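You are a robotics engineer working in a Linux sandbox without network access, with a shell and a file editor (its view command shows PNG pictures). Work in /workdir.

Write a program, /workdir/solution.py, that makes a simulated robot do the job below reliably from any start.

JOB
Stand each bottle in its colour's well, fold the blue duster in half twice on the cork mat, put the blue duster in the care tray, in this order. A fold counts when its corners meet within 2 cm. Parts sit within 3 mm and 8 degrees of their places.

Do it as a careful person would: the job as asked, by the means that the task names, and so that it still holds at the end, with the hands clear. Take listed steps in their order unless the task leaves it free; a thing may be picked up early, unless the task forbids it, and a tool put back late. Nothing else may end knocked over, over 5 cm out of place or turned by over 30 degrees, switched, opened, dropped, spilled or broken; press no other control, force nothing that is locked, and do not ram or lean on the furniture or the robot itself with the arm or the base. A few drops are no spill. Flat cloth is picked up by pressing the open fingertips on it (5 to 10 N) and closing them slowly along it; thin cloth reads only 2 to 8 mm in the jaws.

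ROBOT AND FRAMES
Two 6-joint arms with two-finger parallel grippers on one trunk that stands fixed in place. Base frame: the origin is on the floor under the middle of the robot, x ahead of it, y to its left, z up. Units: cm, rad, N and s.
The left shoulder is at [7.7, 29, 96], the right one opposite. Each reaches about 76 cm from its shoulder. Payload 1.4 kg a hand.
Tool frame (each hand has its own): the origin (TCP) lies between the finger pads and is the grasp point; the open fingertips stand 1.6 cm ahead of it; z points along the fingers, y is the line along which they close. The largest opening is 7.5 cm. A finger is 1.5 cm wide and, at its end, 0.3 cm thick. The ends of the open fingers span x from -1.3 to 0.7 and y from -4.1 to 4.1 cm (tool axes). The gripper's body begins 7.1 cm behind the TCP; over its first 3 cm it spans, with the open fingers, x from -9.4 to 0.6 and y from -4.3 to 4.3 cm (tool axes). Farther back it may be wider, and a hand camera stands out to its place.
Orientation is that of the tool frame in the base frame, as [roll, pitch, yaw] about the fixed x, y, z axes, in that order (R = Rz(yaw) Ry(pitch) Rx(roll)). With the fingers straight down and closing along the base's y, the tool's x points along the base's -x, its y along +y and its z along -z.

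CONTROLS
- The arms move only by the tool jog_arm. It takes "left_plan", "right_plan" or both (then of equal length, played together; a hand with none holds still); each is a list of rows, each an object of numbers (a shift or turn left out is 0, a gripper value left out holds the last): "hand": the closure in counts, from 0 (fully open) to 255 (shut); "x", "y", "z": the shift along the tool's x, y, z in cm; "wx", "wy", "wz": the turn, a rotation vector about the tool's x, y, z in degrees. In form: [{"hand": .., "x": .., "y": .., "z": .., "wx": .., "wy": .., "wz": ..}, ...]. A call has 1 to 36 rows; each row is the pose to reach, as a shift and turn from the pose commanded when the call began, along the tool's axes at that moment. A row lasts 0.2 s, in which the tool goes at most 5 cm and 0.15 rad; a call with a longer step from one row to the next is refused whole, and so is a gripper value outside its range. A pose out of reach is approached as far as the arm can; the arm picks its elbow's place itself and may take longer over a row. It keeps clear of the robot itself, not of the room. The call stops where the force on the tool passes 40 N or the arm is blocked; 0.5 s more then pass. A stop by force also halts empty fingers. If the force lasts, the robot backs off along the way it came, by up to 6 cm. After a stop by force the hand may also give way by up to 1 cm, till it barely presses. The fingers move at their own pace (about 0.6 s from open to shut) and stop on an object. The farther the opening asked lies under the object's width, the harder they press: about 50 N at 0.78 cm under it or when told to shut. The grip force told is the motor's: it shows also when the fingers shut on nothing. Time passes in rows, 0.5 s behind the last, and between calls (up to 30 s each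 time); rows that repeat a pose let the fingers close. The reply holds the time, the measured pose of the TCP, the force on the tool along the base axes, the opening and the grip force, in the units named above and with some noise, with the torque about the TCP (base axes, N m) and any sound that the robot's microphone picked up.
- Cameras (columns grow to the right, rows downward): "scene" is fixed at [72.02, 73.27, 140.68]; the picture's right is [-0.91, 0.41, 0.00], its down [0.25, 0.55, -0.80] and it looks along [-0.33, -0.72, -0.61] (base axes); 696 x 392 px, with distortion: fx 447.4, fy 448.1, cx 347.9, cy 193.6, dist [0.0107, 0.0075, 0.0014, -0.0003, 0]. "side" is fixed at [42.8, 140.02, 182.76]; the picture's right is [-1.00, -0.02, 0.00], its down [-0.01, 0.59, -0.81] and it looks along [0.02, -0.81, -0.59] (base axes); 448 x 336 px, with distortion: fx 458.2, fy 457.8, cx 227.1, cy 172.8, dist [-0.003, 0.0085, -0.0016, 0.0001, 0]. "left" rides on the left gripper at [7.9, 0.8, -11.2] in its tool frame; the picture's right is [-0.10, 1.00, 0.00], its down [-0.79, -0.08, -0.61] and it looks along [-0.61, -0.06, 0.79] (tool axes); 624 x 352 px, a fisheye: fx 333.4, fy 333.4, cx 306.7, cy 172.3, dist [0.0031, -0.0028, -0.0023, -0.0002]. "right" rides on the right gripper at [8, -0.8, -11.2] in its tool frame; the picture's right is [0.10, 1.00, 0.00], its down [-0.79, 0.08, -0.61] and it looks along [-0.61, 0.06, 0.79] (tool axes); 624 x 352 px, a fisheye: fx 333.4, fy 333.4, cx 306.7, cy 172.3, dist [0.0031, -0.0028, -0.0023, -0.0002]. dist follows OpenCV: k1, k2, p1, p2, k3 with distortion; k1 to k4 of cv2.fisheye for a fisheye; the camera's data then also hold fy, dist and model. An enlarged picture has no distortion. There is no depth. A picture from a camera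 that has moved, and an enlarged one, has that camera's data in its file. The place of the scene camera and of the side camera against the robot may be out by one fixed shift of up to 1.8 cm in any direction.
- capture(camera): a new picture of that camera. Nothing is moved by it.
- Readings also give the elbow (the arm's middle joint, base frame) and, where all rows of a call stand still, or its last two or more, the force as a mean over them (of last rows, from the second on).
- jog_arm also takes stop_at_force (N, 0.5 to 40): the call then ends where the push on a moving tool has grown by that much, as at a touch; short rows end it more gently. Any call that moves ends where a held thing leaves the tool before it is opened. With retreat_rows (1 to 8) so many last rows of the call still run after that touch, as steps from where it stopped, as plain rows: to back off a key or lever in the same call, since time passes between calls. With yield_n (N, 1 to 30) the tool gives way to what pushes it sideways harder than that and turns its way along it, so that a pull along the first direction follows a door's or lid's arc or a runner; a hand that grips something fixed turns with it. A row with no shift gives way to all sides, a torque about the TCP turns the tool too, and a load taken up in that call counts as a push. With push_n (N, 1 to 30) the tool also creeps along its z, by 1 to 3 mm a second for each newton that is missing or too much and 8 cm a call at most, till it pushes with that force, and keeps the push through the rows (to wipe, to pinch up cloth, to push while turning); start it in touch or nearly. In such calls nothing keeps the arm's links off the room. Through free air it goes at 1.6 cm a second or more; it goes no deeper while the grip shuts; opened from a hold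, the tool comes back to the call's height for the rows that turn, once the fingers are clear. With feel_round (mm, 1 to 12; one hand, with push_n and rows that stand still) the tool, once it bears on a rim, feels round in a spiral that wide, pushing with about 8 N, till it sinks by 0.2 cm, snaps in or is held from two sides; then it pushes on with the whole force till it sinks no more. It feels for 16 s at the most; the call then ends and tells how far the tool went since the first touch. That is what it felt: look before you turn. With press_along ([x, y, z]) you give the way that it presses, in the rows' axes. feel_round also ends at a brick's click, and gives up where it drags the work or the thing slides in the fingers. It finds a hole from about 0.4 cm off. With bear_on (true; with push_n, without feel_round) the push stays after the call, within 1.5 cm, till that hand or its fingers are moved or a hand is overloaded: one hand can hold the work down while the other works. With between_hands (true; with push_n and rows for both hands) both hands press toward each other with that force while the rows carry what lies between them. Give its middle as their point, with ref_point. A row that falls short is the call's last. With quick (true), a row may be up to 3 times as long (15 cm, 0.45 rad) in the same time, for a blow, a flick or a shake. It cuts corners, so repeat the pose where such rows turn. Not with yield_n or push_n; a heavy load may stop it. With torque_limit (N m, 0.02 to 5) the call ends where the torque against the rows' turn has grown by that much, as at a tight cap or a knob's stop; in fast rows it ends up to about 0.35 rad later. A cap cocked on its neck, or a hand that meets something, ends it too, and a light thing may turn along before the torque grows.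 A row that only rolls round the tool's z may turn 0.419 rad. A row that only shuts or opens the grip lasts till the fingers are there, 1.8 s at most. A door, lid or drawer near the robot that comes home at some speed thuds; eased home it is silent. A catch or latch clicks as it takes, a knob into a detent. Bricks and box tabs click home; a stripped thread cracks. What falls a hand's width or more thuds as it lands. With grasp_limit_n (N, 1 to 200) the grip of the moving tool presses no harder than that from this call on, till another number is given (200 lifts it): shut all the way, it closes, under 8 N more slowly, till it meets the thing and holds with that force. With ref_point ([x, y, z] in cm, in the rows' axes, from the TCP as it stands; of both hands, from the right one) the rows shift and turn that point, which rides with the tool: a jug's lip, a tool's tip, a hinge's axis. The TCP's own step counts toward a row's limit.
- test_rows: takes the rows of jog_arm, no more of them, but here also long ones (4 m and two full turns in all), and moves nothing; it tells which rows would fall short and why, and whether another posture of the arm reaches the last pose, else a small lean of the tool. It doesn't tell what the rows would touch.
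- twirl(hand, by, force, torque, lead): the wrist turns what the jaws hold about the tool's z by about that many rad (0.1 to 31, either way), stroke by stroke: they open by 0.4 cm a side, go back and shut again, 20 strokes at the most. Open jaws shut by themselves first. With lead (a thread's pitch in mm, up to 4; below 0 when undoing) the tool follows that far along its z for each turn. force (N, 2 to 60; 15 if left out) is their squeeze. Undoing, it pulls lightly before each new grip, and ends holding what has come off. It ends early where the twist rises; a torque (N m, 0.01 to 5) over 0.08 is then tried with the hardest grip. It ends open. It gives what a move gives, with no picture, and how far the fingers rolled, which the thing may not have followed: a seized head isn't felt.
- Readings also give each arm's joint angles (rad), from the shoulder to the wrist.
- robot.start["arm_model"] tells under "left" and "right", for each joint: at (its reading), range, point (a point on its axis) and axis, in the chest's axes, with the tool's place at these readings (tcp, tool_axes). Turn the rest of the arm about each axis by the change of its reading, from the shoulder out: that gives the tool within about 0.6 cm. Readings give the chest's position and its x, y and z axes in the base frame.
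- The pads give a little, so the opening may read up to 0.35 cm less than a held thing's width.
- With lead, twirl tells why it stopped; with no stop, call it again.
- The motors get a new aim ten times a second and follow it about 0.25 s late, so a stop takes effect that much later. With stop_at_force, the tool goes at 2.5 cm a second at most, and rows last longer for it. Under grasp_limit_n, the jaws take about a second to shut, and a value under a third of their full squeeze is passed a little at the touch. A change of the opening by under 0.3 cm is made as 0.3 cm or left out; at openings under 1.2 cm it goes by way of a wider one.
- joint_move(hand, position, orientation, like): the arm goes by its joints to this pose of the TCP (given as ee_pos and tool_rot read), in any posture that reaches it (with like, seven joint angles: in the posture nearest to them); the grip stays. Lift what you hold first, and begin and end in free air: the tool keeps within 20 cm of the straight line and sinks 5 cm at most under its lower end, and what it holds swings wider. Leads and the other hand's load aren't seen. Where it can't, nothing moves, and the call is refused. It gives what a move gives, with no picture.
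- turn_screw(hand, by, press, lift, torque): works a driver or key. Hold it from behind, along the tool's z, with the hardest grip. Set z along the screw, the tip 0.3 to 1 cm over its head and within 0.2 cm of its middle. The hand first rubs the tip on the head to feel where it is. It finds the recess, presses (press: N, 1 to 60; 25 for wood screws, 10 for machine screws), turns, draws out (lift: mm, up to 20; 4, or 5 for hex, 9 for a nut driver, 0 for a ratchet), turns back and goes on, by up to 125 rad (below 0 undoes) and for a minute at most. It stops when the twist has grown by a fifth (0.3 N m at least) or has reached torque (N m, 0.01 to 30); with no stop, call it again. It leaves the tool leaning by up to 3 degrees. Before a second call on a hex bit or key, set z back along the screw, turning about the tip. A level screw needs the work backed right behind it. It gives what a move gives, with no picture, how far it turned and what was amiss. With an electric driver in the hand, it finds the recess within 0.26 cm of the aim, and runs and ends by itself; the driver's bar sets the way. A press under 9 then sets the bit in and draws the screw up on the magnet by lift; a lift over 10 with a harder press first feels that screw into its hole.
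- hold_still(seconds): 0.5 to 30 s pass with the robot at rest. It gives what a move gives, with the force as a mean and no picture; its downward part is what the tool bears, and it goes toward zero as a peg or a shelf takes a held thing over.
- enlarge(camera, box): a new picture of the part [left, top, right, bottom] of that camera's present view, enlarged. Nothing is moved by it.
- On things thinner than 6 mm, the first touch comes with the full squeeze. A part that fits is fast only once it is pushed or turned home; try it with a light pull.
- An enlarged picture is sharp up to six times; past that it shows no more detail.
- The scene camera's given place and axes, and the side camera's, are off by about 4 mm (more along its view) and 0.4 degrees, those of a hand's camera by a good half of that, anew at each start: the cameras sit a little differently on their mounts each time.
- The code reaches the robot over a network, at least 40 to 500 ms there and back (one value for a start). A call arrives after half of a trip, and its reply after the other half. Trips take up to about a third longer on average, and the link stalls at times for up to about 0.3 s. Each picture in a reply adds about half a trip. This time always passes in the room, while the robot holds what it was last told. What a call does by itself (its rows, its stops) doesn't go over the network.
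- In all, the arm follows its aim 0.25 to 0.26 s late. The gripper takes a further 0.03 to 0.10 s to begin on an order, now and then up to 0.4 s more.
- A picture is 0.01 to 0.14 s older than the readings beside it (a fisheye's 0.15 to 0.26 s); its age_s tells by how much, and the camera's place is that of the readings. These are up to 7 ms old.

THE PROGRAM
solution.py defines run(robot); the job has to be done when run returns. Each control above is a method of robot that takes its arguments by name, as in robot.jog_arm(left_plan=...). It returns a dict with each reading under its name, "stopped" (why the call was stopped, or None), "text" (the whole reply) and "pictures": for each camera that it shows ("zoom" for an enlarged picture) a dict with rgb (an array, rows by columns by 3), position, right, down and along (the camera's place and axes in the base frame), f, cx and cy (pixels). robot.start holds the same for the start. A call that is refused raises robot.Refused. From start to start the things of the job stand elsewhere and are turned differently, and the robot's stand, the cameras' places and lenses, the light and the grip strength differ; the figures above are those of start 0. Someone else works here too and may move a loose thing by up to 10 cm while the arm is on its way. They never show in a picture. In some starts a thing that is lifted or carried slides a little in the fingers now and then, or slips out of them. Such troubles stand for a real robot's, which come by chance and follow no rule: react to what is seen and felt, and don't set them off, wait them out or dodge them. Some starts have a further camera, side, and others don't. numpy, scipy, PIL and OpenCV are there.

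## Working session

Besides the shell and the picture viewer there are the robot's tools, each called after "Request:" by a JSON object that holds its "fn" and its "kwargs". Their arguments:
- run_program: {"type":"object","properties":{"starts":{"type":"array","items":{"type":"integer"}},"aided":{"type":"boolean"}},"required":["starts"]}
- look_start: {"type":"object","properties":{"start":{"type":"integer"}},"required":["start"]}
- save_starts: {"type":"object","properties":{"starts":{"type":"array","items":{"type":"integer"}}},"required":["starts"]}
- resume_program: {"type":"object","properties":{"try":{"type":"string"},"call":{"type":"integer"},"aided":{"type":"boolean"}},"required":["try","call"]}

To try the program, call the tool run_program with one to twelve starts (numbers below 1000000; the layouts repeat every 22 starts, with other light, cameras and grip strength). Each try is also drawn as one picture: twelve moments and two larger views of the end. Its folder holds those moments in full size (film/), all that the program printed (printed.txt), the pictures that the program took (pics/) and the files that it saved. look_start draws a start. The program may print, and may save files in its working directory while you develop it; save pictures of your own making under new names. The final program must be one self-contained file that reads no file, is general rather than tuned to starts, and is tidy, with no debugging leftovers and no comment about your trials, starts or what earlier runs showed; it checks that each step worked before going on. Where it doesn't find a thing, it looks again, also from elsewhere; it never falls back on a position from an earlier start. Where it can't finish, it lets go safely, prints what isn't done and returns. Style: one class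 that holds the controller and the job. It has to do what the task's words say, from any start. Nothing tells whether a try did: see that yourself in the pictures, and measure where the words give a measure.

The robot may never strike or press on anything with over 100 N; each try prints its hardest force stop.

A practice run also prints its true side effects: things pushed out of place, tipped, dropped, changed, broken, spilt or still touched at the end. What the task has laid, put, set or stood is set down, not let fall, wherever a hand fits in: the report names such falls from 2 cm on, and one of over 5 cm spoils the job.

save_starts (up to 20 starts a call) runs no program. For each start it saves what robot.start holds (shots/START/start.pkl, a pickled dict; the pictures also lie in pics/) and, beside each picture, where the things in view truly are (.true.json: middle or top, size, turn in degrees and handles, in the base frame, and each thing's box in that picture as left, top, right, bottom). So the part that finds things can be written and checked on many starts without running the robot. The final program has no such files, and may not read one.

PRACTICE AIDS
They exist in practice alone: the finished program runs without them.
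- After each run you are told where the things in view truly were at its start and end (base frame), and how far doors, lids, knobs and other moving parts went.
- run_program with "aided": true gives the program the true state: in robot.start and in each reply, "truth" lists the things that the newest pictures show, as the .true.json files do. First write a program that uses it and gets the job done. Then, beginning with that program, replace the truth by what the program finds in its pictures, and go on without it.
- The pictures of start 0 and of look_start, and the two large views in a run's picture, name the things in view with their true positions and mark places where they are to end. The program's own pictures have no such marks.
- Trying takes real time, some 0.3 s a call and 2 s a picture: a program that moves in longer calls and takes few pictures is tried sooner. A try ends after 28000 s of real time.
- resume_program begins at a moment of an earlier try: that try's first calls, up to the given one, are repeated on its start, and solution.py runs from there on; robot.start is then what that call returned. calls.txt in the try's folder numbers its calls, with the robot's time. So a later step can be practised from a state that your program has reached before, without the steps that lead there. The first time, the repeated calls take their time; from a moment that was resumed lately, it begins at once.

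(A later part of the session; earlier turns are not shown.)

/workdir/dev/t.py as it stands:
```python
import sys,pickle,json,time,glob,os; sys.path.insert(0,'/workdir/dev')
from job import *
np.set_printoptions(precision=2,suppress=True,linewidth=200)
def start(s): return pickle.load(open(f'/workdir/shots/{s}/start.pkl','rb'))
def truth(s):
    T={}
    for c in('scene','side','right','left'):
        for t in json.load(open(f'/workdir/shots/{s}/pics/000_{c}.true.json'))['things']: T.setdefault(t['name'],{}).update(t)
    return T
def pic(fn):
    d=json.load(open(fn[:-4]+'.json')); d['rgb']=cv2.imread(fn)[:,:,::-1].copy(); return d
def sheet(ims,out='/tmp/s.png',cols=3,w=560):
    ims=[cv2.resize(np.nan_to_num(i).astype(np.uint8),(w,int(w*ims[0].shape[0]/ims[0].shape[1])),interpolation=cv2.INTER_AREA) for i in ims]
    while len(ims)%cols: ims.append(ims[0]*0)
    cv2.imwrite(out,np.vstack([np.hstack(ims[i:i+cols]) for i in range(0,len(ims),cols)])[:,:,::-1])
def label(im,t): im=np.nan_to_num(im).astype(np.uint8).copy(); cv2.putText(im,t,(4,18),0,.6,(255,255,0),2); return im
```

```bash
cd /workdir; cat src/40_bottles.py src/50_duster.py; cat dev/build.sh
```

```text
    # ------------------------------------------------------------ bottles and wells

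    def search_well(self, colour, views, centre, half, step):
        """The best match of a coloured ring at the tray's height, and how much of it shows."""
        grid = at_height(plane_grid(centre, half + 4, step), self.bench + TRAY_HEIGHT)
        radius = norm(plane_grid(np.zeros(2), 4, step))
        ring = (radius > RING_RADII[0]) & (radius < RING_RADII[1])
        around = ~ring & (radius > 1.2) & (radius < 3.6)
        template = (ring / ring.sum() - around / around.sum()).astype(np.float32)
        scores = [cv2.filter2D(shows_colour(sample(view.rgb, project(view, grid)), colour)
                               .astype(np.float32), -1, template) for view in views]
        best = np.argmax(sum(np.maximum(score, 0) for score in scores))
        return grid.reshape(-1, 3)[best], max(score.flat[best] for score in scores)

    def search_bottle(self, colour, views, centre, half, foot_z):
        """The foot of the best match of an upright bottle, and the match's score (up to 1)."""
        feet = at_height(plane_grid(centre, half, 0.3), foot_z)
        scores = []
        for view in views:
            has = shows_colour(view.rgb, colour).astype(np.float32)
            toward = at_height(unit(view.position[:2] - feet[..., :2]), 0) * BOTTLE_RADIUS
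            side = np.cross(UP, toward)

            def share(*offsets):
                return np.nan_to_num(np.mean([sample(has, project(view, feet + offset))
                                              for offset in offsets], 0))

            label = share(*(0.75 * toward + 0.65 * k * side + z * UP
                            for k in (-1, 1) for z in (3.0, 5.0, 6.9)))
            cap = share(*(0.35 * k * side + z * UP for k in (-1, 1) for z in (9.3, 10.6)))
            blank = share(toward + 1.5 * UP, toward + 8.0 * UP, 1.4 * side + 4 * UP,
                          -1.4 * side + 4 * UP, side + 10.5 * UP, -side + 10.5 * UP)
            scores.append(np.maximum(0.7 * label + 0.3 * cap - blank, 0))
        total = cv2.GaussianBlur(sum(scores), (0, 0), 1)
        return feet.reshape(-1, 3)[total.argmax()], max(s.flat[total.argmax()] for s in scores)

    def find_well(self, colour, views):
        """Look for a well's ring and note its place. Tells whether it was seen."""
        place, score = self.search_well(colour, views, self.mat - [0, 20, 0], 45, 0.25)
        if score > 0.25:
            self.wells[colour] = self.search_well(colour, views, place, 0.5, 0.05)[0]
        return score > 0.25

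    def find_bottle(self, colour, views):
        """Look for a standing bottle and note its place. Tells whether it was seen."""
        z = self.bench + TRAY_FLOOR * (colour in self.seated)
        foot, score = self.search_bottle(colour, views, self.mat - [0, 20, 0], 42, z)
        if score > 0.45:
            self.bottles[colour] = fit_rims(colour, views, bottle_rim, foot, UP, [0.6, 0.6, 0.2, 1e-3])[0]
        return score > 0.45

    def find_kit(self, views, held=None):
        """Find the bottles, the wells and from these the tray. Tells whether all were seen."""
        for colour in COLOURS:
            if colour != held and not self.find_bottle(colour, views):
                return False
            if colour in self.seated:
                self.wells[colour] = at_height(self.bottles[colour], self.bench + TRAY_HEIGHT)
            elif not self.find_well(colour, views):
                return False
        rings = np.array(list(self.wells.values()))[:, :2]
        middle = rings.mean(0)
        away = across(np.linalg.svd(rings - middle)[2][0])
        away *= np.sign(away @ middle)
        self.tray = SimpleNamespace(middle=middle - WELLS_FROM_TRAY_MIDDLE * away,
                                    bed=middle - WELLS_FROM_TRAY_BED * away, yaw=bearing(away))
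        return norm(rings - middle).max() < 9

    def seek_kit(self):
        """Look for bottles and tray, from more and more places till all are found."""
        if self.find_kit([self.look(name) for name in self.fixed] + [self.views["right"]]):
            return
        for heading in (0.3, -0.1, 0.7):
            self.travel({"right": self.lookout("right", heading)}, FULL_OPENING)
            if self.find_kit([self.look(name) for name in (*self.fixed, "right")]):
                return
        raise Unfinished("a bottle or its well was not found")

    def room(self, pose, opening, colour):
        """Least gap between the right hand and all but one bottle, less for want of reach."""
        gap = self.clearance(*self.body("right", pose, opening), ignore=colour)
        return min(gap, 1.5) + 20 * min(self.margin("right", pose) - 0.12, 0)

    def best_hold(self, colour, foot, tilt):
        """The roomiest pose of this lean round a bottle standing at `foot`, and its merit."""
        point, options = foot + BOTTLE_GRASP_HEIGHT * UP, []
        for aside in (0, 0.2, -0.2, 0.4, -0.4, 0.65, -0.65, 1.0, -1.0):
            axes = tool_axes(self.outward("right", point) + aside, tilt)
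            places = point, point + CARRY_HEIGHT * UP, point - STAND_OFF * axes[:, 2]
            room = min(self.room((place, axes), BOTTLE_OPENING, colour) for place in places)
            options.append((room - 0.5 * abs(aside), (point, axes)))
        return max(options, key=lambda option: option[0])

    def plan_bottle(self, colour):
        """The best lean to take a bottle and to stand it in its well, and its merit."""
        feet = self.bottles[colour], at_height(self.wells[colour], self.bench + TRAY_FLOOR)
        return max((min(self.best_hold(colour, foot, tilt)[0] for foot in feet)
                    - 0.4 * abs(tilt - 0.45), tilt) for tilt in np.arange(0.05, 1.1, 0.1))

    def take_bottle(self, colour, tilt):
        """Come up to a bottle, look again, and grip it. Tells whether it is held."""
        point, axes = self.best_hold(colour, self.bottles[colour], tilt)[1]
        self.travel({"right": (point - STAND_OFF * axes[:, 2], axes)}, BOTTLE_OPENING)
        expected, view = self.bottles[colour], self.look("right")
        if not self.find_bottle(colour, [view]) or norm(self.bottles[colour] - expected) > 1.5:
            return False
        point = at_height(self.bottles[colour], self.bench + BOTTLE_GRASP_HEIGHT)
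        if self.move({"right": [(point, axes)]}, speed=2.5) is None:
            self.settle({"right": (point, axes)}, 0.25)
            self.set_fingers(["right"], 0, grasp_limit_n=BOTTLE_GRIP)
            if self.holds_bottle():
                del self.bottles[colour]
                return True
        self.let_go_of_bottle()
        return False

    def holds_bottle(self):
        return abs(self.opening("right") - 2 * BOTTLE_RADIUS) < 0.6

    def let_go_of_bottle(self):
        self.set_fingers(["right"], BOTTLE_OPENING - 0.5)
        self.shift("right", -STAND_OFF * self.pose("right")[1][:, 2])

    def carry_bottle(self, goal):
        """Take the held bottle to a pose, low over the bench and round what stands in the way."""
        start = self.pose("right")
        spin = turn_vector(start[1].T @ goal[1])
        vias = at_height(plane_grid((start[0] + goal[0]) / 2, 12, 4), goal[0][2]).reshape(-1, 3)
        ways = [[via] for via in sorted(vias, key=lambda p: norm(p - start[0]) + norm(p - goal[0]))]
        ways.append([place + BOTTLE_HEIGHT * UP for place in (start[0], goal[0])])
        for way in ways:
            places = np.array([start[0], *way, goal[0]])
            parts = np.r_[0, np.cumsum(norm(np.diff(places, axis=0)))] + 1e-6
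            path = [(np.array([np.interp(part, parts, values) for values in places.T]),
                     start[1] @ turn(spin * part / parts[-1]))
                    for part in np.linspace(0, parts[-1], int(parts[-1] / 2.5) + 2)[1:]]
            if all(self.clearance(pose[0][None] - 2 * UP, BOTTLE_RADIUS) > 1.2
                   and self.room(pose, 2 * BOTTLE_RADIUS, None) > 0.3 for pose in path[1:-1]):
                break
        return self.move({"right": path})

    def sight_held_bottle(self, colour, grip):
        """From one picture: the held bottle's foot and axis in tool axes, and the well below."""
        view = self.look("right")
        position, axes = self.pose("right")
        foot, axis, share = fit_rims(colour, [view], bottle_rim, position + axes @ grip[0],
                                     axes @ grip[1], [0.5, 0.5, 0.7, 0.06])
        girth = at_height(direction(np.arange(0, 2 * np.pi, 0.4)).T, 0) * (BOTTLE_RADIUS + 0.12)
        blank_out(view, np.r_[foot + girth, foot + CAP_SPAN[0] * axis + girth])
        ring = self.search_well(colour, [view], self.wells[colour], 2.0, 0.1)[0]
        ring, _, ring_share = fit_rims(colour, [view], ring_rim, ring, UP, [0.6, 0.6, 0.4, 1e-3])
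        self.note("held", (foot - position) @ axes, axis, share, "ring", ring, ring - self.wells[colour], ring_share)
        return ((foot - position) @ axes, axis @ axes), ring if ring_share > 0.15 else None

    def lower_bottle(self, grip, ring):
        """Lower the held bottle into the ring, and up again if it meets the rim. Tells if it's in."""
        axes = self.pose("right")[1]
        lean = np.cross(axes @ grip[1], UP)
        axes = turn(unit(lean) * max(norm(lean) - 0.025, 0)) @ axes

        def step_to(height):
            self.move({"right": [(ring + height * UP - axes @ grip[0], axes)]}, speed=0.7)
            position, turned = self.pose("right")
            self.note("step", height, position + turned @ grip[0] - ring)
            return position + turned @ grip[0] - ring

        off = step_to(1.4)
        for _ in range(6):
            if norm(off[:2]) < 0.15 and off[2] < 0.8 or norm(off[:2]) > 1:
                break
            off = step_to(max(min(off[2] - 0.4, 0.7), min(off[2], 0.3)))
        depth = TRAY_HEIGHT - TRAY_FLOOR
        if norm(off[:2]) < 0.5 and any(step_to(-1.0)[2] < -0.55 for _ in range(2)):
            if any(step_to(-depth - 0.1)[2] < 0.6 - depth for _ in range(2)):
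                return True
        self.shift("right", (1.8 - off[2] + depth) * UP)
        return False

    def bring_bottle(self, colour, tilt):
        """Carry the held bottle to the tray, look whether that is still there, then go on to hold
        it over its well. Tells whether it is still held."""
        for short in (12, 12, 0):
            floor = at_height(self.wells[colour], self.bench + TRAY_FLOOR)
            point, axes = self.best_hold(colour, floor, tilt)[1]
            point = point + at_height(-short * direction(self.tray.yaw), CARRY_HEIGHT)
            if norm(point - self.pose("right")[0]) > 3:
                self.carry_bottle((point, axes))
                if not self.holds_bottle():
                    return False
                if short:
                    self.find_kit([self.look(name) for name in self.fixed], colour)
        return True

    def seat_bottle(self, colour, tilt):
        """Carry the held bottle to its well, put it in and let go."""
        up = self.pose("right")[1][2]
        grip = -BOTTLE_GRASP_HEIGHT * up, up
        self.shift("right", CARRY_HEIGHT * UP, speed=2.5)
        for _ in range(5):
            if not self.holds_bottle() or not self.bring_bottle(colour, tilt):
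                return
            grip, ring = self.sight_held_bottle(colour, grip)
            if ring is not None and self.lower_bottle(grip, ring):
                break
        else:
            raise Unfinished(f"the {colour} bottle does not go into its well")
        floor = at_height(self.wells[colour], self.bench + TRAY_FLOOR)
        self.let_go_of_bottle()
        foot, axis, share = fit_rims(colour, [self.look("right")], bottle_rim, floor, UP,
                                     [0.5, 0.5, 0.7, 0.01])
        self.note("seated", foot - floor, axis, share)
        if share > 0.3 and norm(foot - floor) < 1.2:
            self.seated.add(colour)

    def stand_bottles(self):
        for _ in range(9):
            self.seek_kit()
            plans = {colour: self.plan_bottle(colour) for colour in COLOURS if colour not in self.seated}
            if not plans:
                return
            colour = max(plans, key=lambda c: plans[c][0] - 0.02 * self.bottles[c][0])
            self.note("plans", plans)
            if self.take_bottle(colour, plans[colour][1]):
                self.seat_bottle(colour, plans[colour][1])
        raise Unfinished("a bottle could not be stood in its well")

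    # ------------------------------------------------------------ seeing the duster

    def duster_votes(self, view, grid):
        """For cells on the mat's plane: 1 where a view shows the duster, -1 where it shows none."""
        rgb = np.nan_to_num(sample(view.rgb, project(view, at_height(grid, self.mat[2] + 0.1))))
        warm, light = warmth(rgb), rgb.sum(-1)
        inside = MAT_SIDE / 2 - abs((grid - self.mat[:2]) @ turn(UP * self.mat_yaw)[:2, :2]).max(-1)
        bare = np.where(inside > 0.3, warm > 0.06, (warm > -0.07) & (light > 220) & (light < 560))
        return (warm < -0.08).astype(np.float32) - bare

    def look_at_duster(self, hands=("left",)):
        """Map the duster from the fixed cameras and these hands' cameras."""
        grid = plane_grid(self.mat, 34, MAP_STEP)
        around = at_height(rectangle(self.mat, self.mat_yaw, MAT_SIDE + 8), self.mat[2])
        views = [self.look_closer(name, around) for name in self.fixed]
        views += [self.look(hand) for hand in hands]
        votes = np.array([self.duster_votes(view, grid) for view in views])
        mask = ndimage.binary_opening((votes.max(0) > 0) & (votes.min(0) >= 0), iterations=2)
        parts, count = ndimage.label(mask)
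        if count == 0:
            return None
        mask = ndimage.binary_fill_holes(parts == 1 + np.bincount(parts[mask])[1:].argmax())
        return make_map(grid, mask, ~votes.any(0), views)

    def overlook(self, hand, point):
        """A pose from which a hand's camera sees the place past its own fingers."""
        place = point[:2] - 19 * direction(self.outward(hand, point))
        if hand == "right":
            place[1] = min(place[1], -8)
        return self.reachable(hand, at_height(place, self.mat[2] + 29), 0.2)

    def survey_duster(self):
        """Stand back and map the duster; look from elsewhere too where a part is hidden."""
        for attempt, hands in enumerate((("left",), ("left",), HANDS)):
            self.travel({hand: self.overlook(hand, self.duster_place) if hand in hands
                         else self.lookout(hand, 0.1) for hand in HANDS}, FULL_OPENING)
            duster = self.look_at_duster(hands)
            if duster is not None:
                self.duster_place = duster.middle
                if duster.hidden < 3 or attempt == 2:
                    return duster
        raise Unfinished("the duster was not found")

    def shift_seen(self, hand, duster, point):
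        """How far a hand's camera sees the duster's outline near a point off the map's, or None
        if it isn't there any more."""
        reach, half = 6, 25
        votes = self.duster_votes(self.look(hand), plane_grid(point, half * MAP_STEP, MAP_STEP))
        mapped = duster.depth_at(plane_grid(point, (half + reach) * MAP_STEP, MAP_STEP)) > 0
        match = cv2.matchTemplate(2 * mapped.astype(np.float32) - 1, votes, cv2.TM_CCORR)
        match /= abs(votes).sum() + 1
        shifts = -plane_grid(np.zeros(2), reach * MAP_STEP, MAP_STEP)
        best = (match - 0.01 * norm(shifts) ** 2).argmax()
        self.note("seen", hand, shifts.reshape(-1, 2)[best], match.flat[best], match[reach, reach])
        there = mapped[reach:-reach, reach:-reach]
        if match.flat[best] > 0.9:
            return shifts.reshape(-1, 2)[best]
        return np.zeros(2) if (votes[there] < 0).mean() < 0.2 else None

    # ------------------------------------------------------------ handling the duster

    def on_mat(self, place, height=0.0):
        return at_height(place, self.mat[2] + height)

    def pinch_stances(self, spots, holding=()):
        """The stances in which hands pinch at their spots, and what these lack. A hand that is
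        `holding` the duster keeps its fingertips in place and leans to make room."""
        tips = {hand: self.tip(hand) for hand in holding}
        wishes = {hand: self.stance(hand) for hand in holding}
        for hand, spot in spots.items():
            outward = self.outward(hand, spot.place)
            facing = outward + wrap(bearing(spot.inward) + np.pi / 2 - outward, np.pi)
            tips[hand] = self.on_mat(spot.place + direction(outward), -0.5)
            wishes[hand] = upright(facing if spot.facing is None else spot.facing)
        return self.stances_for(tips, wishes, level=spots, opening=4)

    def reach_over(self, spots, stances, height=7.0):
        tips = {hand: self.on_mat(spot.place, height) for hand, spot in spots.items()}
        stances = self.stances_for(tips, stances, stances)[0]
        return self.travel({hand: self.tip_pose(tips[hand], stances[hand]) for hand in spots},
                           max(spot.width for spot in spots.values()))

    def press(self, hand, spot):
        """Bear on the duster and shut the fingers, with the outer one doing the sliding.

        The wrist is turned against the give that the push causes in it."""
        (position, axes), tip, arm = self.pose(hand), self.tip(hand), self.arms[hand]
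        wrist = forward(arm, inverse(arm, position, axes)[0])[2][3]
        hinge = at_height(across(direction(self.outward(hand, wrist))), 0)
        spin = -WRIST_GIVE * spot.force * (np.cross(tip - wrist, UP) @ hinge) * hinge
        swing, down = np.cross(spin, position - wrist), (self.mat[2] - 0.8 - tip[2]) * UP
        closing = unit(axes[:2, 1])
        slide = at_height(closing * np.sign(closing @ spot.inward), 0) * spot.slide / 2
        rows = [make_row((down * sunk + swing * braced) @ axes, spin * braced @ axes, spot.width)
                for sunk, braced in ((0.4, 0), (0.7, 0.1), (1, 0.5), (1, 1), (1, 1))]
        for opening in np.linspace(spot.width, 0, int(spot.width / 0.55) + 1)[1:]:
            rows.append(make_row((down + swing + slide * (spot.width - opening)) @ axes,
                                 spin @ axes, opening))
        self.jog({hand: rows}, push_n=spot.force, press_along=(-UP @ axes).tolist(), grasp_limit_n=200)
        self.set_fingers([hand], 0)
        return swing, spin

    def ease_up(self, braces, height):
        """Take back the push and the wrists' turn of a pinch, and lift by about this height."""
        plans = {}
        for hand, (swing, spin) in braces.items():
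            axes = self.pose(hand)[1]
            plans[hand] = [make_row(part * ((height + 2) * UP - swing) @ axes, -part * spin @ axes)
                           for part in (0.33, 0.67, 1)]
        self.jog(plans)

    def pinch(self, spots, duster, lift=2.5, holding=()):
        """Pinch the duster at a spot for each hand and lift it a little. Tells whether all hold it."""
        stances = self.pinch_stances(spots, holding)[0]
        for hand in holding:
            self.move({hand: [self.tip_pose(self.tip(hand), stances[hand])]})
        self.reach_over(spots, stances)
        for hand, spot in spots.items():
            shift = self.shift_seen(hand, duster, spot.place)
            if shift is None:
                return False
            spot.place = spot.place + shift
        for height in (2.0, 0.9):
            self.move({hand: [self.tip_pose(self.on_mat(spot.place, height), stances[hand])]
                       for hand, spot in spots.items()}, speed=2.5)
        braces = {}
        for hand, spot in spots.items():
            self.note("tip off", hand, self.tip(hand) - self.on_mat(spot.place), self.stance(hand))
            braces[hand] = self.press(hand, spot)
            self.note("pressed", hand, self.tip(hand) - self.on_mat(spot.place + spot.inward * spot.width / 2))
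        self.ease_up(braces, lift)
        self.note("lifted", *[self.opening(hand) for hand in spots], *[self.tip(h) - self.on_mat(p.place + p.inward * p.width / 2) for h, p in spots.items()])
        return all(self.holds_duster(hand) for hand in spots)

    def holds_duster(self, hand):
        return 0.06 < self.opening(hand) < 2.5
cd /workdir; cat src/*.py > dev/job.py
```

```bash
cd /workdir; cat /tmp/50_old.py | sed -n '/def put_down/,$p'; cat /tmp/60_old.py
```

```text
    def put_down(self, hands, smooth=False):
        """Set down what the hands hold where they are, open them and lift them clear.

        To `smooth` it, they bear on it as they open, and so wipe out the ridges they pinched."""
        headings = {hand: self.heading(hand) for hand in hands}
        if max(self.tip(hand)[2] for hand in hands) > self.mat[2] + 1.8:
            self.lead({h: [at_height(self.tip(h), self.mat[2] + 0.8)] for h in hands}, headings)
        for hand in hands if smooth else ():
            self.bear_and_slide(hand, 0, 4.5, self.slides[hand] * unit(self.pose(hand)[1][:2, 1]), 3)
        self.set_fingers(hands, 4.5)
        self.lead({hand: [self.tip(hand) + 7 * UP] for hand in hands}, headings)

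    def work_place(self):
        """The middle of the part of the mat where both hands reach the open duster best."""
        play = (MAT_SIDE - DUSTER_SIDE) / 2 - 1.5
        return np.clip([47.0, 0.0], self.mat[:2] - play, self.mat[:2] + play)

    def trail(self):
        """With one hand: hang the duster up, then draw it out over the mat toward the left."""
        hand = next(hand for hand in HANDS if self.holds_duster(hand))
        length, headings = 1.4 * DUSTER_SIDE, {hand: self.heading(hand)}
        end = np.array([self.work_place()[0] - 4, self.mat[1] + 17, self.mat[2]])
        top = end + [0, -length, length]
        self.lead({hand: [(self.tip(hand) + top) / 2 + 10 * UP, top]}, headings)
        self.state = self.robot.hold_still(seconds=0.5)
        self.lead({hand: [top + [0, 9, -7], end + [0, -4, 3], end + 0.8 * UP]}, headings)
        self.put_down([hand])
        return {hand: end[:2]}

    def hang(self):
        """With both hands: lift the duster clear, square it to the robot and pull it taut.

        Returns the hands' headings and the span between them."""
        left, right = self.tip("left"), self.tip("right")
        span, angle = norm(left - right), wrap(bearing(left - right) - np.pi / 2)
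        first = (left + right) / 2
        last = np.array([self.arms["left"].base[0] + 18, self.work_place()[1], self.mat[2] + DUSTER_SIDE + 3])
        headings = {hand: self.heading(hand) - angle for hand in HANDS}
        ways = {hand: [] for hand in HANDS}
        for part in (0.25, 0.5, 0.75, 1):
            middle = first + (last - first) * [part ** 2, part, np.sin(part * np.pi / 2)]
            half = at_height(direction(np.pi / 2 + angle * (1 - part)), 0) * span / 2
            ways["left"].append(middle + half)
            ways["right"].append(middle - half)
        self.lead(ways, headings)
        half = np.array([0, 0.7 * DUSTER_SIDE, 0])
        self.lead({"left": [last + half], "right": [last - half]}, headings, stop_at_force=6)
        return headings, norm(self.tip("left") - self.tip("right"))

    def draw_out(self, headings, span, far, height):
        """Lay the hanging duster out away from the robot, till the fingertips are at x = `far`."""
        ways = {}
        for hand, side in zip(HANDS, (1, -1)):
            top = np.array([self.tip(hand)[0], self.work_place()[1] + side * span / 2, self.tip(hand)[2]])
            end = np.array([far, top[1], self.mat[2] + height])
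            ways[hand] = [top + [8, 0, -5], end + [-5, 0, 2], end]
        self.lead(ways, headings)

    def spread(self):
        """With both hands: hang the duster up and lay it out. Returns where each hand let go."""
        headings, span = self.hang()
        place, base = self.work_place(), self.arms["right"].base
        far = base[0] + (REACH ** 2 - (place[1] - span / 2 - base[1]) ** 2) ** 0.5
        self.draw_out(headings, span - 0.7, min(far, place[0] + DUSTER_SIDE / 2), 0.8)
        places = {hand: self.tip(hand)[:2] for hand in HANDS if self.holds_duster(hand)}
        self.put_down(HANDS, self.smooth)
        return places

    smooth = True

    def best_hands(self, *spots):
        """Which hand should take which spot, or None if they can't."""
        options = [dict(zip(hands, spots)) for hands in itertools.permutations(HANDS, len(spots))]
        if len(spots) == 2:
            options = [o for o in options if unit(o["left"].place - o["right"].place)[1] > -0.45]
        merits = [self.can_pinch(option) for option in options]
        self.note("hands", [list(o) for o in options], merits)
        return options[np.argmax(merits)] if max(merits) > 0 else None

    def open_duster(self):
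        """Take the duster by its likeliest corners and lay it out, again and again till it lies
        open with a whole edge flat. Returns its map and the pinches at that edge's ends."""
        drawn, known = None, []
        for _ in range(self.rounds):
            duster = self.survey_duster()
            for ends in clean_edges(duster) if duster.area > 0.7 * DUSTER_SIDE ** 2 else ():
                spots = self.best_hands(spot_on_edge(duster, *ends), spot_on_edge(duster, *ends[::-1]))
                if spots and (spots["left"].place + spots["right"].place)[0] / 2 < duster.middle[0] - 7:
                    self.planned(duster, spots)
                    return duster, spots
            odds = corner_odds(duster, drawn, known)
            self.note("odds", odds, (duster.outline[duster.tips] - self.mat[:2]).round().tolist())
            spots = next(filter(None, (self.best_hands(*pair) for pair in
                                       itertools.islice(pairs_to_spread(duster, odds), 4))), None)
            if spots is None:
                spots = {"left": spot_at_tip(duster, duster.tips[odds.argmax()])}
                spots["left"].corner = odds.max() > 0.6
            self.planned(duster, spots)
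            if self.pinch(spots, duster):
                places = self.spread() if len(spots) == 2 else self.trail()
                drawn = np.array([1.0, 0.0] if len(spots) == 2 else [0.0, 1.0])
                known = [place for hand, place in places.items() if spots[hand].corner]
        raise Unfinished("the duster could not be laid open")

    rounds = 8

    def planned(self, duster, spots):
        pass

    # ------------------------------------------------------------ folding

    def fold_once(self, duster, spots):
        """Hang the duster by the ends of an edge, lay it out, and bring that edge back onto the
        opposite one. Tells whether it came to that."""
        if not self.pinch(spots, duster):
            return False
        headings, span = self.hang()
        headings, place = dict.fromkeys(HANDS, 0.0), self.work_place()
        near, span = place[0] - DUSTER_SIDE / 2, span - 0.7
        self.draw_out(headings, span, near + DUSTER_SIDE - 3.5, 3)
        self.stage("drawn")
        ends = {hand: np.array([near + 1.2, place[1] + side * span / 2, self.mat[2]])
                for hand, side in zip(HANDS, (1, -1))}
        self.lead({hand: [end + [21, 0, 8], end + [14, 0, 10.5], end + [7, 0, 8], end + [3, 0, 4]]
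                   for hand, end in ends.items()}, headings, speed=2.5)
        duster = self.look_at_duster(HANDS)
        points = duster.outline[duster.tips]
        corners = {}
        for hand, side in zip(HANDS, (1, -1)):
            tip = duster.tips[np.argmax(points @ [-1, side])]
            corner = square_corner(duster, tip)
            self.note("under", hand, duster.outline[tip] - self.mat[:2], None if corner is None else corner - self.mat[:2])
            corners[hand] = duster.outline[tip] if corner is None else corner
        along, middle = unit(corners["left"] - corners["right"]), (corners["left"] + corners["right"]) / 2
        headings = dict.fromkeys(HANDS, bearing(-across(along)))
        for height in (2.2, 0.9):
            self.lead({hand: [at_height(middle + side * along * span / 2 - 1.2 * across(along), self.mat[2] + height)]
                       for hand, side in zip(HANDS, (1, -1))}, headings, speed=1.5)
        self.stage("placed")
        self.put_down(HANDS, smooth=True)
        return True

    def stage(self, name):
        pass
```

```bash
cd /workdir; cat runs/046_start4/solution.py; echo -------; cat runs/049_start4/solution.py; echo ------; cat dev/harness.py
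```

```text
import sys; sys.path.insert(0,'/workdir/dev')
from harness import *
def run(robot):
    v=pop(); j=restore(Dev,'/workdir/runs/'+v['ck'],robot); j.robot.n=v['n']; j.note('VARIANT',v)
    k=j.corners(False); order=np.argsort(k[:,1]); R,L=k[order[:2],:2].mean(0),k[order[2:],:2].mean(0); far=order[2:]
    n=direction(np.radians(95)); e=-across(n); be=bearing(e); z0=j.mat[2]
    def G(tag):
        t=j.robot.truth['blue duster']
        j.note('GRIP',tag,*[np.degrees(j.stance(h)).round() for h in HANDS],'outline',(np.array(t['corners'])+j.off-j.mat).round(1)[:,:2].tolist())
    def f():
        N=at_height(n,0); E=at_height(e,0)
        C=j.corners(False)[far,:2].mean(0); P=at_height(C-28.5*n,z0)
        def go(way,ws,**k): j.lead({'left':[P+(s+v['dl'])*N+v['Wl']*E+z*UP for s,z in way],'right':[P+s*N+v['Wr']*E+z*UP for s,z in way]},ws,speed=2.5,**k)
        ws={'left':np.r_[-v['lean']*n,be],'right':np.r_[-v['lean']*n,be+np.radians(v['rf'])]}
        go(v['way'][:2],{h:(ws[h]+j.stance(h))/2 for h in HANDS}); j.stage('apex','side',at=C-9*n+7*e,size=32); G('apex')
        go(v['way'][2:-1],ws); j.stage('hover','side',at=C-7*n+7*e,size=26); close(j,'right','hover')
        go(v['way'][-1:],ws); j.stage('placed','side',at=C-7*n+7*e,size=26); G('placed'); close(j,'right','placed')
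        j.set_fingers(HANDS,v['o']); j.stage('opened','side',at=C-7*n+7*e,size=26)
        s,z=v['way'][-1]
        go([(s+v['wipe'],z)],ws); j.stage('wiped','side',at=C-7*n+7*e,size=26);  close(j,'right','wiped')
        go([(s+v['wipe']+1,z+6)],ws); j.lead({'left':[j.tip('left')+[0,12,8]]})
        j.stage('done'); G('done'); k=j.corners(False); j.note('EXP',norm(k[:,None]-k).max()); j.save()
    guarded(j,f)
-------
import sys; sys.path.insert(0,'/workdir/dev')
from harness import *
def run(robot):
    v=pop(); j=restore(Dev,'/workdir/runs/'+v['ck'],robot); j.robot.n=v['n']; j.note('VARIANT',v); h='right'; z0=j.mat[2]
    def G(tag):
        t=j.robot.truth['blue duster']; k=j.corners(False)
        j.note('GRIP',tag,j.opening(h),np.degrees(j.stance(h)).round(),'outline',(np.array(t['corners'])+j.off-j.mat).round(1)[:,:2].tolist(),'EXP',norm(k[:,None]-k).max(),norm((k[:,None]-k)[...,:2]).max())
    def f():
        j.travel({'left':j.lookout('left',0.1)})
        m=j.look_at_duster(())
        n=direction(np.radians(96)); M=j.mat[:2]+[-10.3,-6.3]; w=v['w']
        sp=make_spot(M+(v['a']-w/2)*n,n,w); sp.slide=1
        if v['kind']=='ridge': sp=make_spot(M+v['a']*n+v.get('b',0)*across(n),across(n),w); sp.slide=0; sp.facing=bearing(n)
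        sp.force=v.get('F',7)
        j.shift_seen=lambda *a: np.zeros(2)
        j.pinch({h:sp},m,lift=1.5); close(j,h,'held'); G('held')
        st={h:upright(j.stance(h)[2])}; end={h:upright(np.pi/2 if v['kind']=='ridge' else 0)}; B=at_height(j.tray.bed,z0); p=at_height(j.tip(h),z0); Y=np.array([0,1.,0]); H=v['H']
        j.lead({h:[p-3*Y+3*UP,p-10*Y+H*UP]},st); j.stage('up','side',at=j.tip(h),size=30); G('up')
        j.lead({h:[B+v['y1']*Y+H*UP]},end); j.stage('over','side',at=j.tip(h),size=30); G('over')
        j.lead({h:[B+y*Y+z*UP for y,z in v['way']]},end,speed=2.5); j.stage('down','side',at=B,size=30); G('down')
        j.set_fingers([h],6); j.lead({h:[j.tip(h)+8*UP]}); j.stage('done','side',at=B,size=30); G('done'); j.stage('done',at=B,size=30)
    guarded(j,f)
------
import sys,pickle,time,traceback,os; sys.path.insert(0,'/workdir/dev')
from job import *
np.set_printoptions(precision=2,suppress=True,linewidth=200)
def fmt(v):
    if isinstance(v,(float,np.floating)): return f'{v:.2f}'
    if isinstance(v,dict): return '{'+', '.join(f'{k}: {fmt(x)}' for k,x in v.items())+'}'
    if isinstance(v,(tuple,list)): return '('+', '.join(fmt(x) for x in v)+')'
    return str(v)
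class Spy:
    def __init__(s,robot,n=0):
        s.r=robot; s.start=robot.start; s.Refused=robot.Refused; s.n=n; s.truth={}; s.f=open('log.txt','w'); s.t=0; s.see(robot.start); s.calls=[('start',{},{k:v for k,v in robot.start.items() if k!='pictures'})]
    def see(s,rep):
        for t in rep.get('truth') or []: s.truth[t['name']]=dict(s.truth.get(t['name'],{}),**t,n=s.n)
    def __getattr__(s,name):
        def call(**k):
            s.n+=1
            rep=getattr(s.r,name)(**k); s.see(rep); s.t=rep.get('t',s.t)
            s.calls.append((name,k,{a:b for a,b in rep.items() if a!='pictures'}))
            if name in('capture','enlarge'): s.f.write(f"  #{s.n} {name} {k['camera']}\n")
            else:
                hs=[h for h in HANDS if h+'_plan' in k or k.get('hand')==h] or HANDS
                o={a:b for a,b in k.items() if not a.endswith('_plan') and a!='press_along'}
                s.f.write(f"  #{s.n} t{rep.get('t')} {name} n={len(k.get(hs[0]+'_plan',[]))} {o or ''} "+' | '.join(f"{h[0]} {rep[h+'_ee_pos']} F{rep[h+'_contact_force']} w{rep[h+'_gripper_width']}" for h in hs)+(f" STOP {rep['stopped']}" if rep.get('stopped') else '')+''.join(' SHORT '+l[:5]+l[l.find('(row'):][:110] for l in rep['text'].split('\n') if 'out of reach' in l)+''.join(' LEANT '+l[:150] for l in rep['text'].split('\n') if 'leant' in l)+''.join(' SND '+l for l in rep['text'].split('\n') if 'sound' in l.lower() or 'hear' in l.lower())+'\n')
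            s.f.flush(); return rep
        return call
class Dev(CareKitJob):
    def note(s,*v):
        s.robot.f.write(' '.join(fmt(x) for x in v)+'\n'); s.robot.f.flush()
    def T(s,name,key='centre'):
        return np.array(s.robot.truth[name][key],float)+s.off
    def get_bearings(s):
        super().get_bearings()
        s.off=s.mat-np.array(s.robot.truth['cork mat']['top']) if 'cork mat' in s.robot.truth else np.zeros(3)
    def corners(s,say=True):
        t=s.robot.truth['blue duster']; k=np.array(t['own_corners'])+s.off
        if say: s.note('TRUE corners',(k-s.mat).round(1).tolist(),'open',t.get('lies_open'),'top',t.get('top_z'),'sides',norm(k-np.roll(k,-1,0)).round(1),'n',t['n'])
        return k
    def look_at_duster(s,*a,**k):
        m=super().look_at_duster(*a,**k)
        if m is not None and 'blue duster' in s.robot.truth:
            s.note('MAP',s.robot.n,'area',m.area,'hidden',m.hidden); s.dump_map(m,s.corners())
        elif m is not None: s.note('MAP',s.robot.n,'area',m.area,'hidden',m.hidden); s.dump_map(m,None)
        return m
    def dump_map(s,m,k):
        tops=[np.nan_to_num(sample(v.rgb,project(v,at_height(plane_grid(s.mat,34,.1),s.mat[2]+.1)))).clip(0,255).astype(np.uint8) for v in m.views]
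        s.last_map=f'map{s.robot.n:03d}.pkl'
        pickle.dump(dict(mask=np.packbits(m.mask),unseen=np.packbits(m.mask),shape=m.mask.shape,mat=s.mat,corners=k,cams=[(v.name,v.position) for v in m.views],tops=[cv2.imencode('.jpg',t,[1,95])[1] for t in tops],truth=s.robot.truth.get('blue duster')),open(f'map{s.robot.n:03d}.pkl','wb'))
    def planned(s,m,spots):
        d=pickle.load(open(s.last_map,'rb')); d['spots']={h:vars(p).copy() for h,p in spots.items()}; pickle.dump(d,open(s.last_map,'wb'))
    def grips(s,tag,hands):
        if 'blue duster' not in s.robot.truth: return
        k=s.corners(False)
        s.note(tag,*[f"{h} w{s.opening(h)} corner{norm(k-s.tip(h)).argmin()} d{norm(k-s.tip(h)).min():.1f}" for h in hands])
    def pinch(s,spots,m,*a,**k):
        ok=super().pinch(spots,m,*a,**k); s.note('PINCH',ok,*[f'{h} w{s.opening(h)}' for h in spots]); return ok
    def snap(s,name='scene',hands=HANDS,drop=36):
        p=np.array([s.tip(h) for h in hands]); s.look_closer(name,np.r_[p+[0,5,5],p+[0,-5,5],p+[0,5,-drop],p+[0,-5,-drop]])
    def hang(s,*a):
        r=super().hang(*a); s.snap(); s.grips('HUNG span %.1f'%r[1],HANDS); return r
    def stage(s,name,cam='scene',at=None,size=MAT_SIDE):
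        s.look_closer(cam,at_height(rectangle(s.mat if at is None else at,0,size),s.mat[2]))
        s.note('STAGE',name,s.robot.n,*[(s.tip(h)-s.mat).round(1) for h in HANDS])
        if 'blue duster' in s.robot.truth: s.corners()
    def save(s,tag=''):
        d={k:v for k,v in s.__dict__.items() if k!='robot' and not callable(v)}
        d=pickle.loads(pickle.dumps(d))
        for v in list(d['views'].values()): v.rgb=v.rgb.astype(np.float16)
        for l in d['edges_seen'].values():
            for v,e in l:
                if not any(v is w for w in d['views'].values()): v.rgb=None
        d['state']={k:v for k,v in d['state'].items() if k!='pictures'}
        pickle.dump((d,s.robot.n,s.robot.truth),open(f'ck{s.robot.n}{tag}.pkl','wb')); s.note('CHECKPOINT',s.robot.n,tag)
def restore(cls,fn,robot=None):
    d,n,truth=pickle.load(open(fn,'rb')); j=cls.__new__(cls); j.__dict__.update(d)
    for v in j.views.values(): v.rgb=v.rgb.astype(np.float32)
    if robot is not None: j.robot=Spy(robot,n); j.robot.truth={**truth,**j.robot.truth}; j.state=robot.start if 'left_ee_pos' in robot.start else j.state
    else: j.robot=SimpleNamespace(truth=truth,f=sys.stdout,n=n)
    return j
def guarded(job,f):
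    t=time.time()
    try: f(); job.note('END ok',job.robot.t,time.time()-t)
    except Exception: job.note(traceback.format_exc()); print(traceback.format_exc()[-70:])
    pickle.dump(job.robot.calls,open('calls.pkl','wb'))

def resume(cls,robot,table):
    st=int(os.getcwd().split('start')[-1].split('_')[0]); return restore(cls,'/workdir/runs/'+table[st],robot)

def start_no(): return int(os.getcwd().split('start')[-1].split('_')[0])

def pop():
    q=open('/workdir/queue.txt').read().strip().split('\n'); open('/workdir/queue.txt','w').write('\n'.join(q[1:])+'\n'); return eval(q[0])

def close(j,h,tag,size=5):
    p=j.tip(h); ax=j.pose(h)[1]; j.views[h].tool=j.reading(h)
    pic=j.robot.enlarge(camera=h,box=[200,90,420,214]) if h=='left' else j.robot.enlarge(camera=h,box=[196,90,416,214])
    k=j.corners(False); d=k-p; near=np.argsort(norm(d)); near=[i for i in near if norm(d[i])<7]
    u=unit(ax[:2,1]); j.note('STAGE',tag,'w',j.opening(h),'tip',(p-j.mat).round(1),*[f'c{i} y{d[i,:2]@u:.1f} x{d[i,:2]@across(u):.1f} z{k[i,2]-j.mat[2]:.1f}' for i in sorted(near)])
```

```bash
cd /workdir; ls runs | tail -50; cat runs/020_start4/solution.py 2>/dev/null || ls runs/020*; cat dev/exp.py dev/maps.py
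```

```text
016_start10
016_start15
016_start19
016_start3
016_start4
016_start7
016_start8
017_start0
018_start1
018_start12
018_start13
018_start14
018_start15
018_start20
018_start21
018_start3
018_start4
018_start9
019_start4
020_start4
021_start4
022_start4
023_start4
024_start4
025_start4
026_start4
027_start4
028_start4
029_start4
030_start4
031_start4
032_start4
033_start4
034_start4
035_start4
036_start4
037_start4
038_start4
039_start4
040_start4
041_start4
042_start4
043_start4
044_start4
045_start4
046_start4
047_start4
048_start4
049_start4
050_start4
import sys; sys.path.insert(0,'/workdir/dev')
from harness import *
def run(robot):
    v=pop(); j=restore(Dev,'/workdir/runs/'+v['ck'],robot); j.note('VARIANT',v)
    def f():
        k=j.corners(False); order=np.argsort(k[:,0]); near=order[:2][np.argsort(-k[order[:2],1])]; far=order[2:][np.argsort(-k[order[2:],1])]
        along=unit(k[near[0],:2]-k[near[1],:2]); e=-across(along); spots={}; anchor={}
        for h,side,i,hd in (('left',1,near[0],v['hd'][0]),('right',-1,near[1],v['hd'][1])):
            n=-side*along; u=unit(v['u'][0]*e+v['u'][1]*n); inner=k[i,:2]+v['a'][0]*e+v['a'][1]*n
            sp=make_spot(inner-u*v['w']/2,u,v['w']); sp.slide=v.get('slide',1); sp.force=v.get('f',7); sp.heading=bearing(e)+np.radians(hd); spots[h]=sp
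        j.shift_seen=lambda *a:np.zeros(2); j.holds_duster=lambda h:True
        j.pinch(spots,None); j.grips('GRIP',HANDS)
        for h in HANDS: j.look(h)
        headings,span=j.hang(); place=j.work_place(); x0=place[0]-DUSTER_SIDE/2; span-=0.7
        j.draw_out(headings,span,x0+DUSTER_SIDE-3.5,3); j.stage('drawn')
        ends={h:np.array([x0+v['a'][0],place[1]+s*span/2,j.mat[2]]) for h,s in zip(HANDS,(1,-1))}
        j.lead({h:[p+[21,0,8],p+[14,0,10.5],p+[7,0,8],p+[3,0,4]] for h,p in ends.items()},headings,speed=2.5)
        j.stage('hover'); k=j.corners(False)
        along=unit(k[far[0],:2]-k[far[1],:2]); e=-across(along); mid=k[far,:2].mean(0)
        headings={h:bearing(e)+np.radians(a) for h,a in zip(HANDS,v['hd'])}
        for z in (2.2,0.9):
            j.lead({h:[at_height(mid+s*along*(span+0.5)/2+v['a'][0]*e,j.mat[2]+z)] for h,s in zip(HANDS,(1,-1))},headings,speed=1.5)
        j.stage('placed')
        j.put_down(HANDS,v.get('smooth',False)); j.survey_duster(); j.save()
    guarded(j,f)
from t import *
import re
from callpics import fit
rows=[];
for r in sys.argv[1].split(','):
    d=glob.glob(f'/workdir/runs/{r}*')[0]; print('==',d[-11:])
    for l in open(d+'/log.txt'):
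        if re.match('VARIANT|GRIP|HUNG|STAGE|TRUE|EXP',l): print(l.strip()[:190])
        elif 'STOP' in l or 'SHORT' in l: print(l.split()[0],l[max(l.find('STOP'),l.find('SHORT')):][:110].strip())
    fs=[f for f in sorted(glob.glob(d+'/pics/*.png'),key=lambda f:int(os.path.basename(f).split('_')[0])) if not os.path.basename(f).startswith('000')]
    rows.append([(d[-11:-7],f) for f in fs])
sel=None if sys.argv[2]=='all' else [int(k) for k in sys.argv[2].split(',')]; cols=int(sys.argv[3]) if len(sys.argv)>3 else len(sel); w=1600//cols
print([os.path.basename(f) for _,f in rows[0]])
sheet([label(fit(np.clip(pic(r[k][1])['rgb']*1.3,0,255).astype(np.uint8),w,int(w*.62)),r[k][0]) for r in rows for k in (sel or range(len(r)))],cols=cols,w=w)
from t import *
def load_map(f):
    d=pickle.load(open(f,'rb')); n=d['shape'][0]*d['shape'][1]
    for k in('mask','unseen'): d[k]=np.unpackbits(d[k])[:n].reshape(d['shape']).astype(bool)
    d['tops']=[cv2.imdecode(t,1) for t in d['tops']]; d['grid']=plane_grid(d['mat'],34,.2); d['file']=f; return d
def px(d,p): return tuple(int(round(a)) for a in (np.asarray(p)[:2]-d['mat'][:2]+34)*10)
def show(im,crop=90): return np.ascontiguousarray(im[crop:-crop,crop:-crop].transpose(1,0,2)[::-1,::-1])
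def draw(d,k=0,outline=True,extra=None,crop=90):
    im=np.clip(d['tops'][k]*1.35,0,255).astype(np.uint8)
    if outline:
        for c in cv2.findContours(d['mask'].astype(np.uint8),cv2.RETR_EXTERNAL,cv2.CHAIN_APPROX_NONE)[0]: cv2.polylines(im,[c*2],True,(255,255,255),1)
    if d['corners'] is not None:
        for p,col in zip(d['corners'],((255,0,0),(0,255,0),(255,255,0),(255,0,255))): cv2.circle(im,px(d,p),4,col,-1)
    for h,p in d.get('spots',{}).items():
        cv2.line(im,px(d,p['place']-p['inward']*p['width']/2),px(d,p['place']+p['inward']*p['width']/2),(0,0,0) if h=='left' else (255,128,0),3)
    if extra: extra(d,im)
    return label(show(im,crop),d['file'].split('/')[-2].split('_')[1].replace('start','s')+' '+d['file'][-7:-4]+' '+str((d['truth'] or {}).get('lies_open','')))
if __name__=='__main__':
    fs=sorted(sum([glob.glob(f'/workdir/runs/{p}*/map*.pkl') for p in sys.argv[1].split(',')],[])); cols=int(sys.argv[2]); ks=[int(k) for k in (sys.argv[3] if len(sys.argv)>3 else '0').split(',')]
    sheet([draw(d,k,outline=len(sys.argv)<5) for d in map(load_map,fs) for k in ks],cols=cols,w=min(500,1600//cols))
```

```bash
cd /workdir/dev; ls ../runs/018*/map*.pkl | wc -l; for s in 3 4 9 12 13 14 20 21; do echo -n "$s: "; ls ../runs/018_start$s/map*.pkl 2>/dev/null | wc -l; done; python maps.py 018_start3,018_start4,018_start9,018_start12 8; cat t.py
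```

```text
71
3: 11
4: 10
9: 11
12: 11
13: 7
14: 7
20: 7
21: 7
import sys,pickle,json,time,glob,os; sys.path.insert(0,'/workdir/dev')
from job import *
np.set_printoptions(precision=2,suppress=True,linewidth=200)
def start(s): return pickle.load(open(f'/workdir/shots/{s}/start.pkl','rb'))
def truth(s):
    T={}
    for c in('scene','side','right','left'):
        for t in json.load(open(f'/workdir/shots/{s}/pics/000_{c}.true.json'))['things']: T.setdefault(t['name'],{}).update(t)
    return T
def pic(fn):
    d=json.load(open(fn[:-4]+'.json')); d['rgb']=cv2.imread(fn)[:,:,::-1].copy(); return d
def sheet(ims,out='/tmp/s.png',cols=3,w=560):
    ims=[cv2.resize(np.nan_to_num(i).astype(np.uint8),(w,int(w*ims[0].shape[0]/ims[0].shape[1])),interpolation=cv2.INTER_AREA) for i in ims]
    while len(ims)%cols: ims.append(ims[0]*0)
    cv2.imwrite(out,np.vstack([np.hstack(ims[i:i+cols]) for i in range(0,len(ims),cols)])[:,:,::-1])
def label(im,t): im=np.nan_to_num(im).astype(np.uint8).copy(); cv2.putText(im,t,(4,18),0,.6,(255,255,0),2); return im
```

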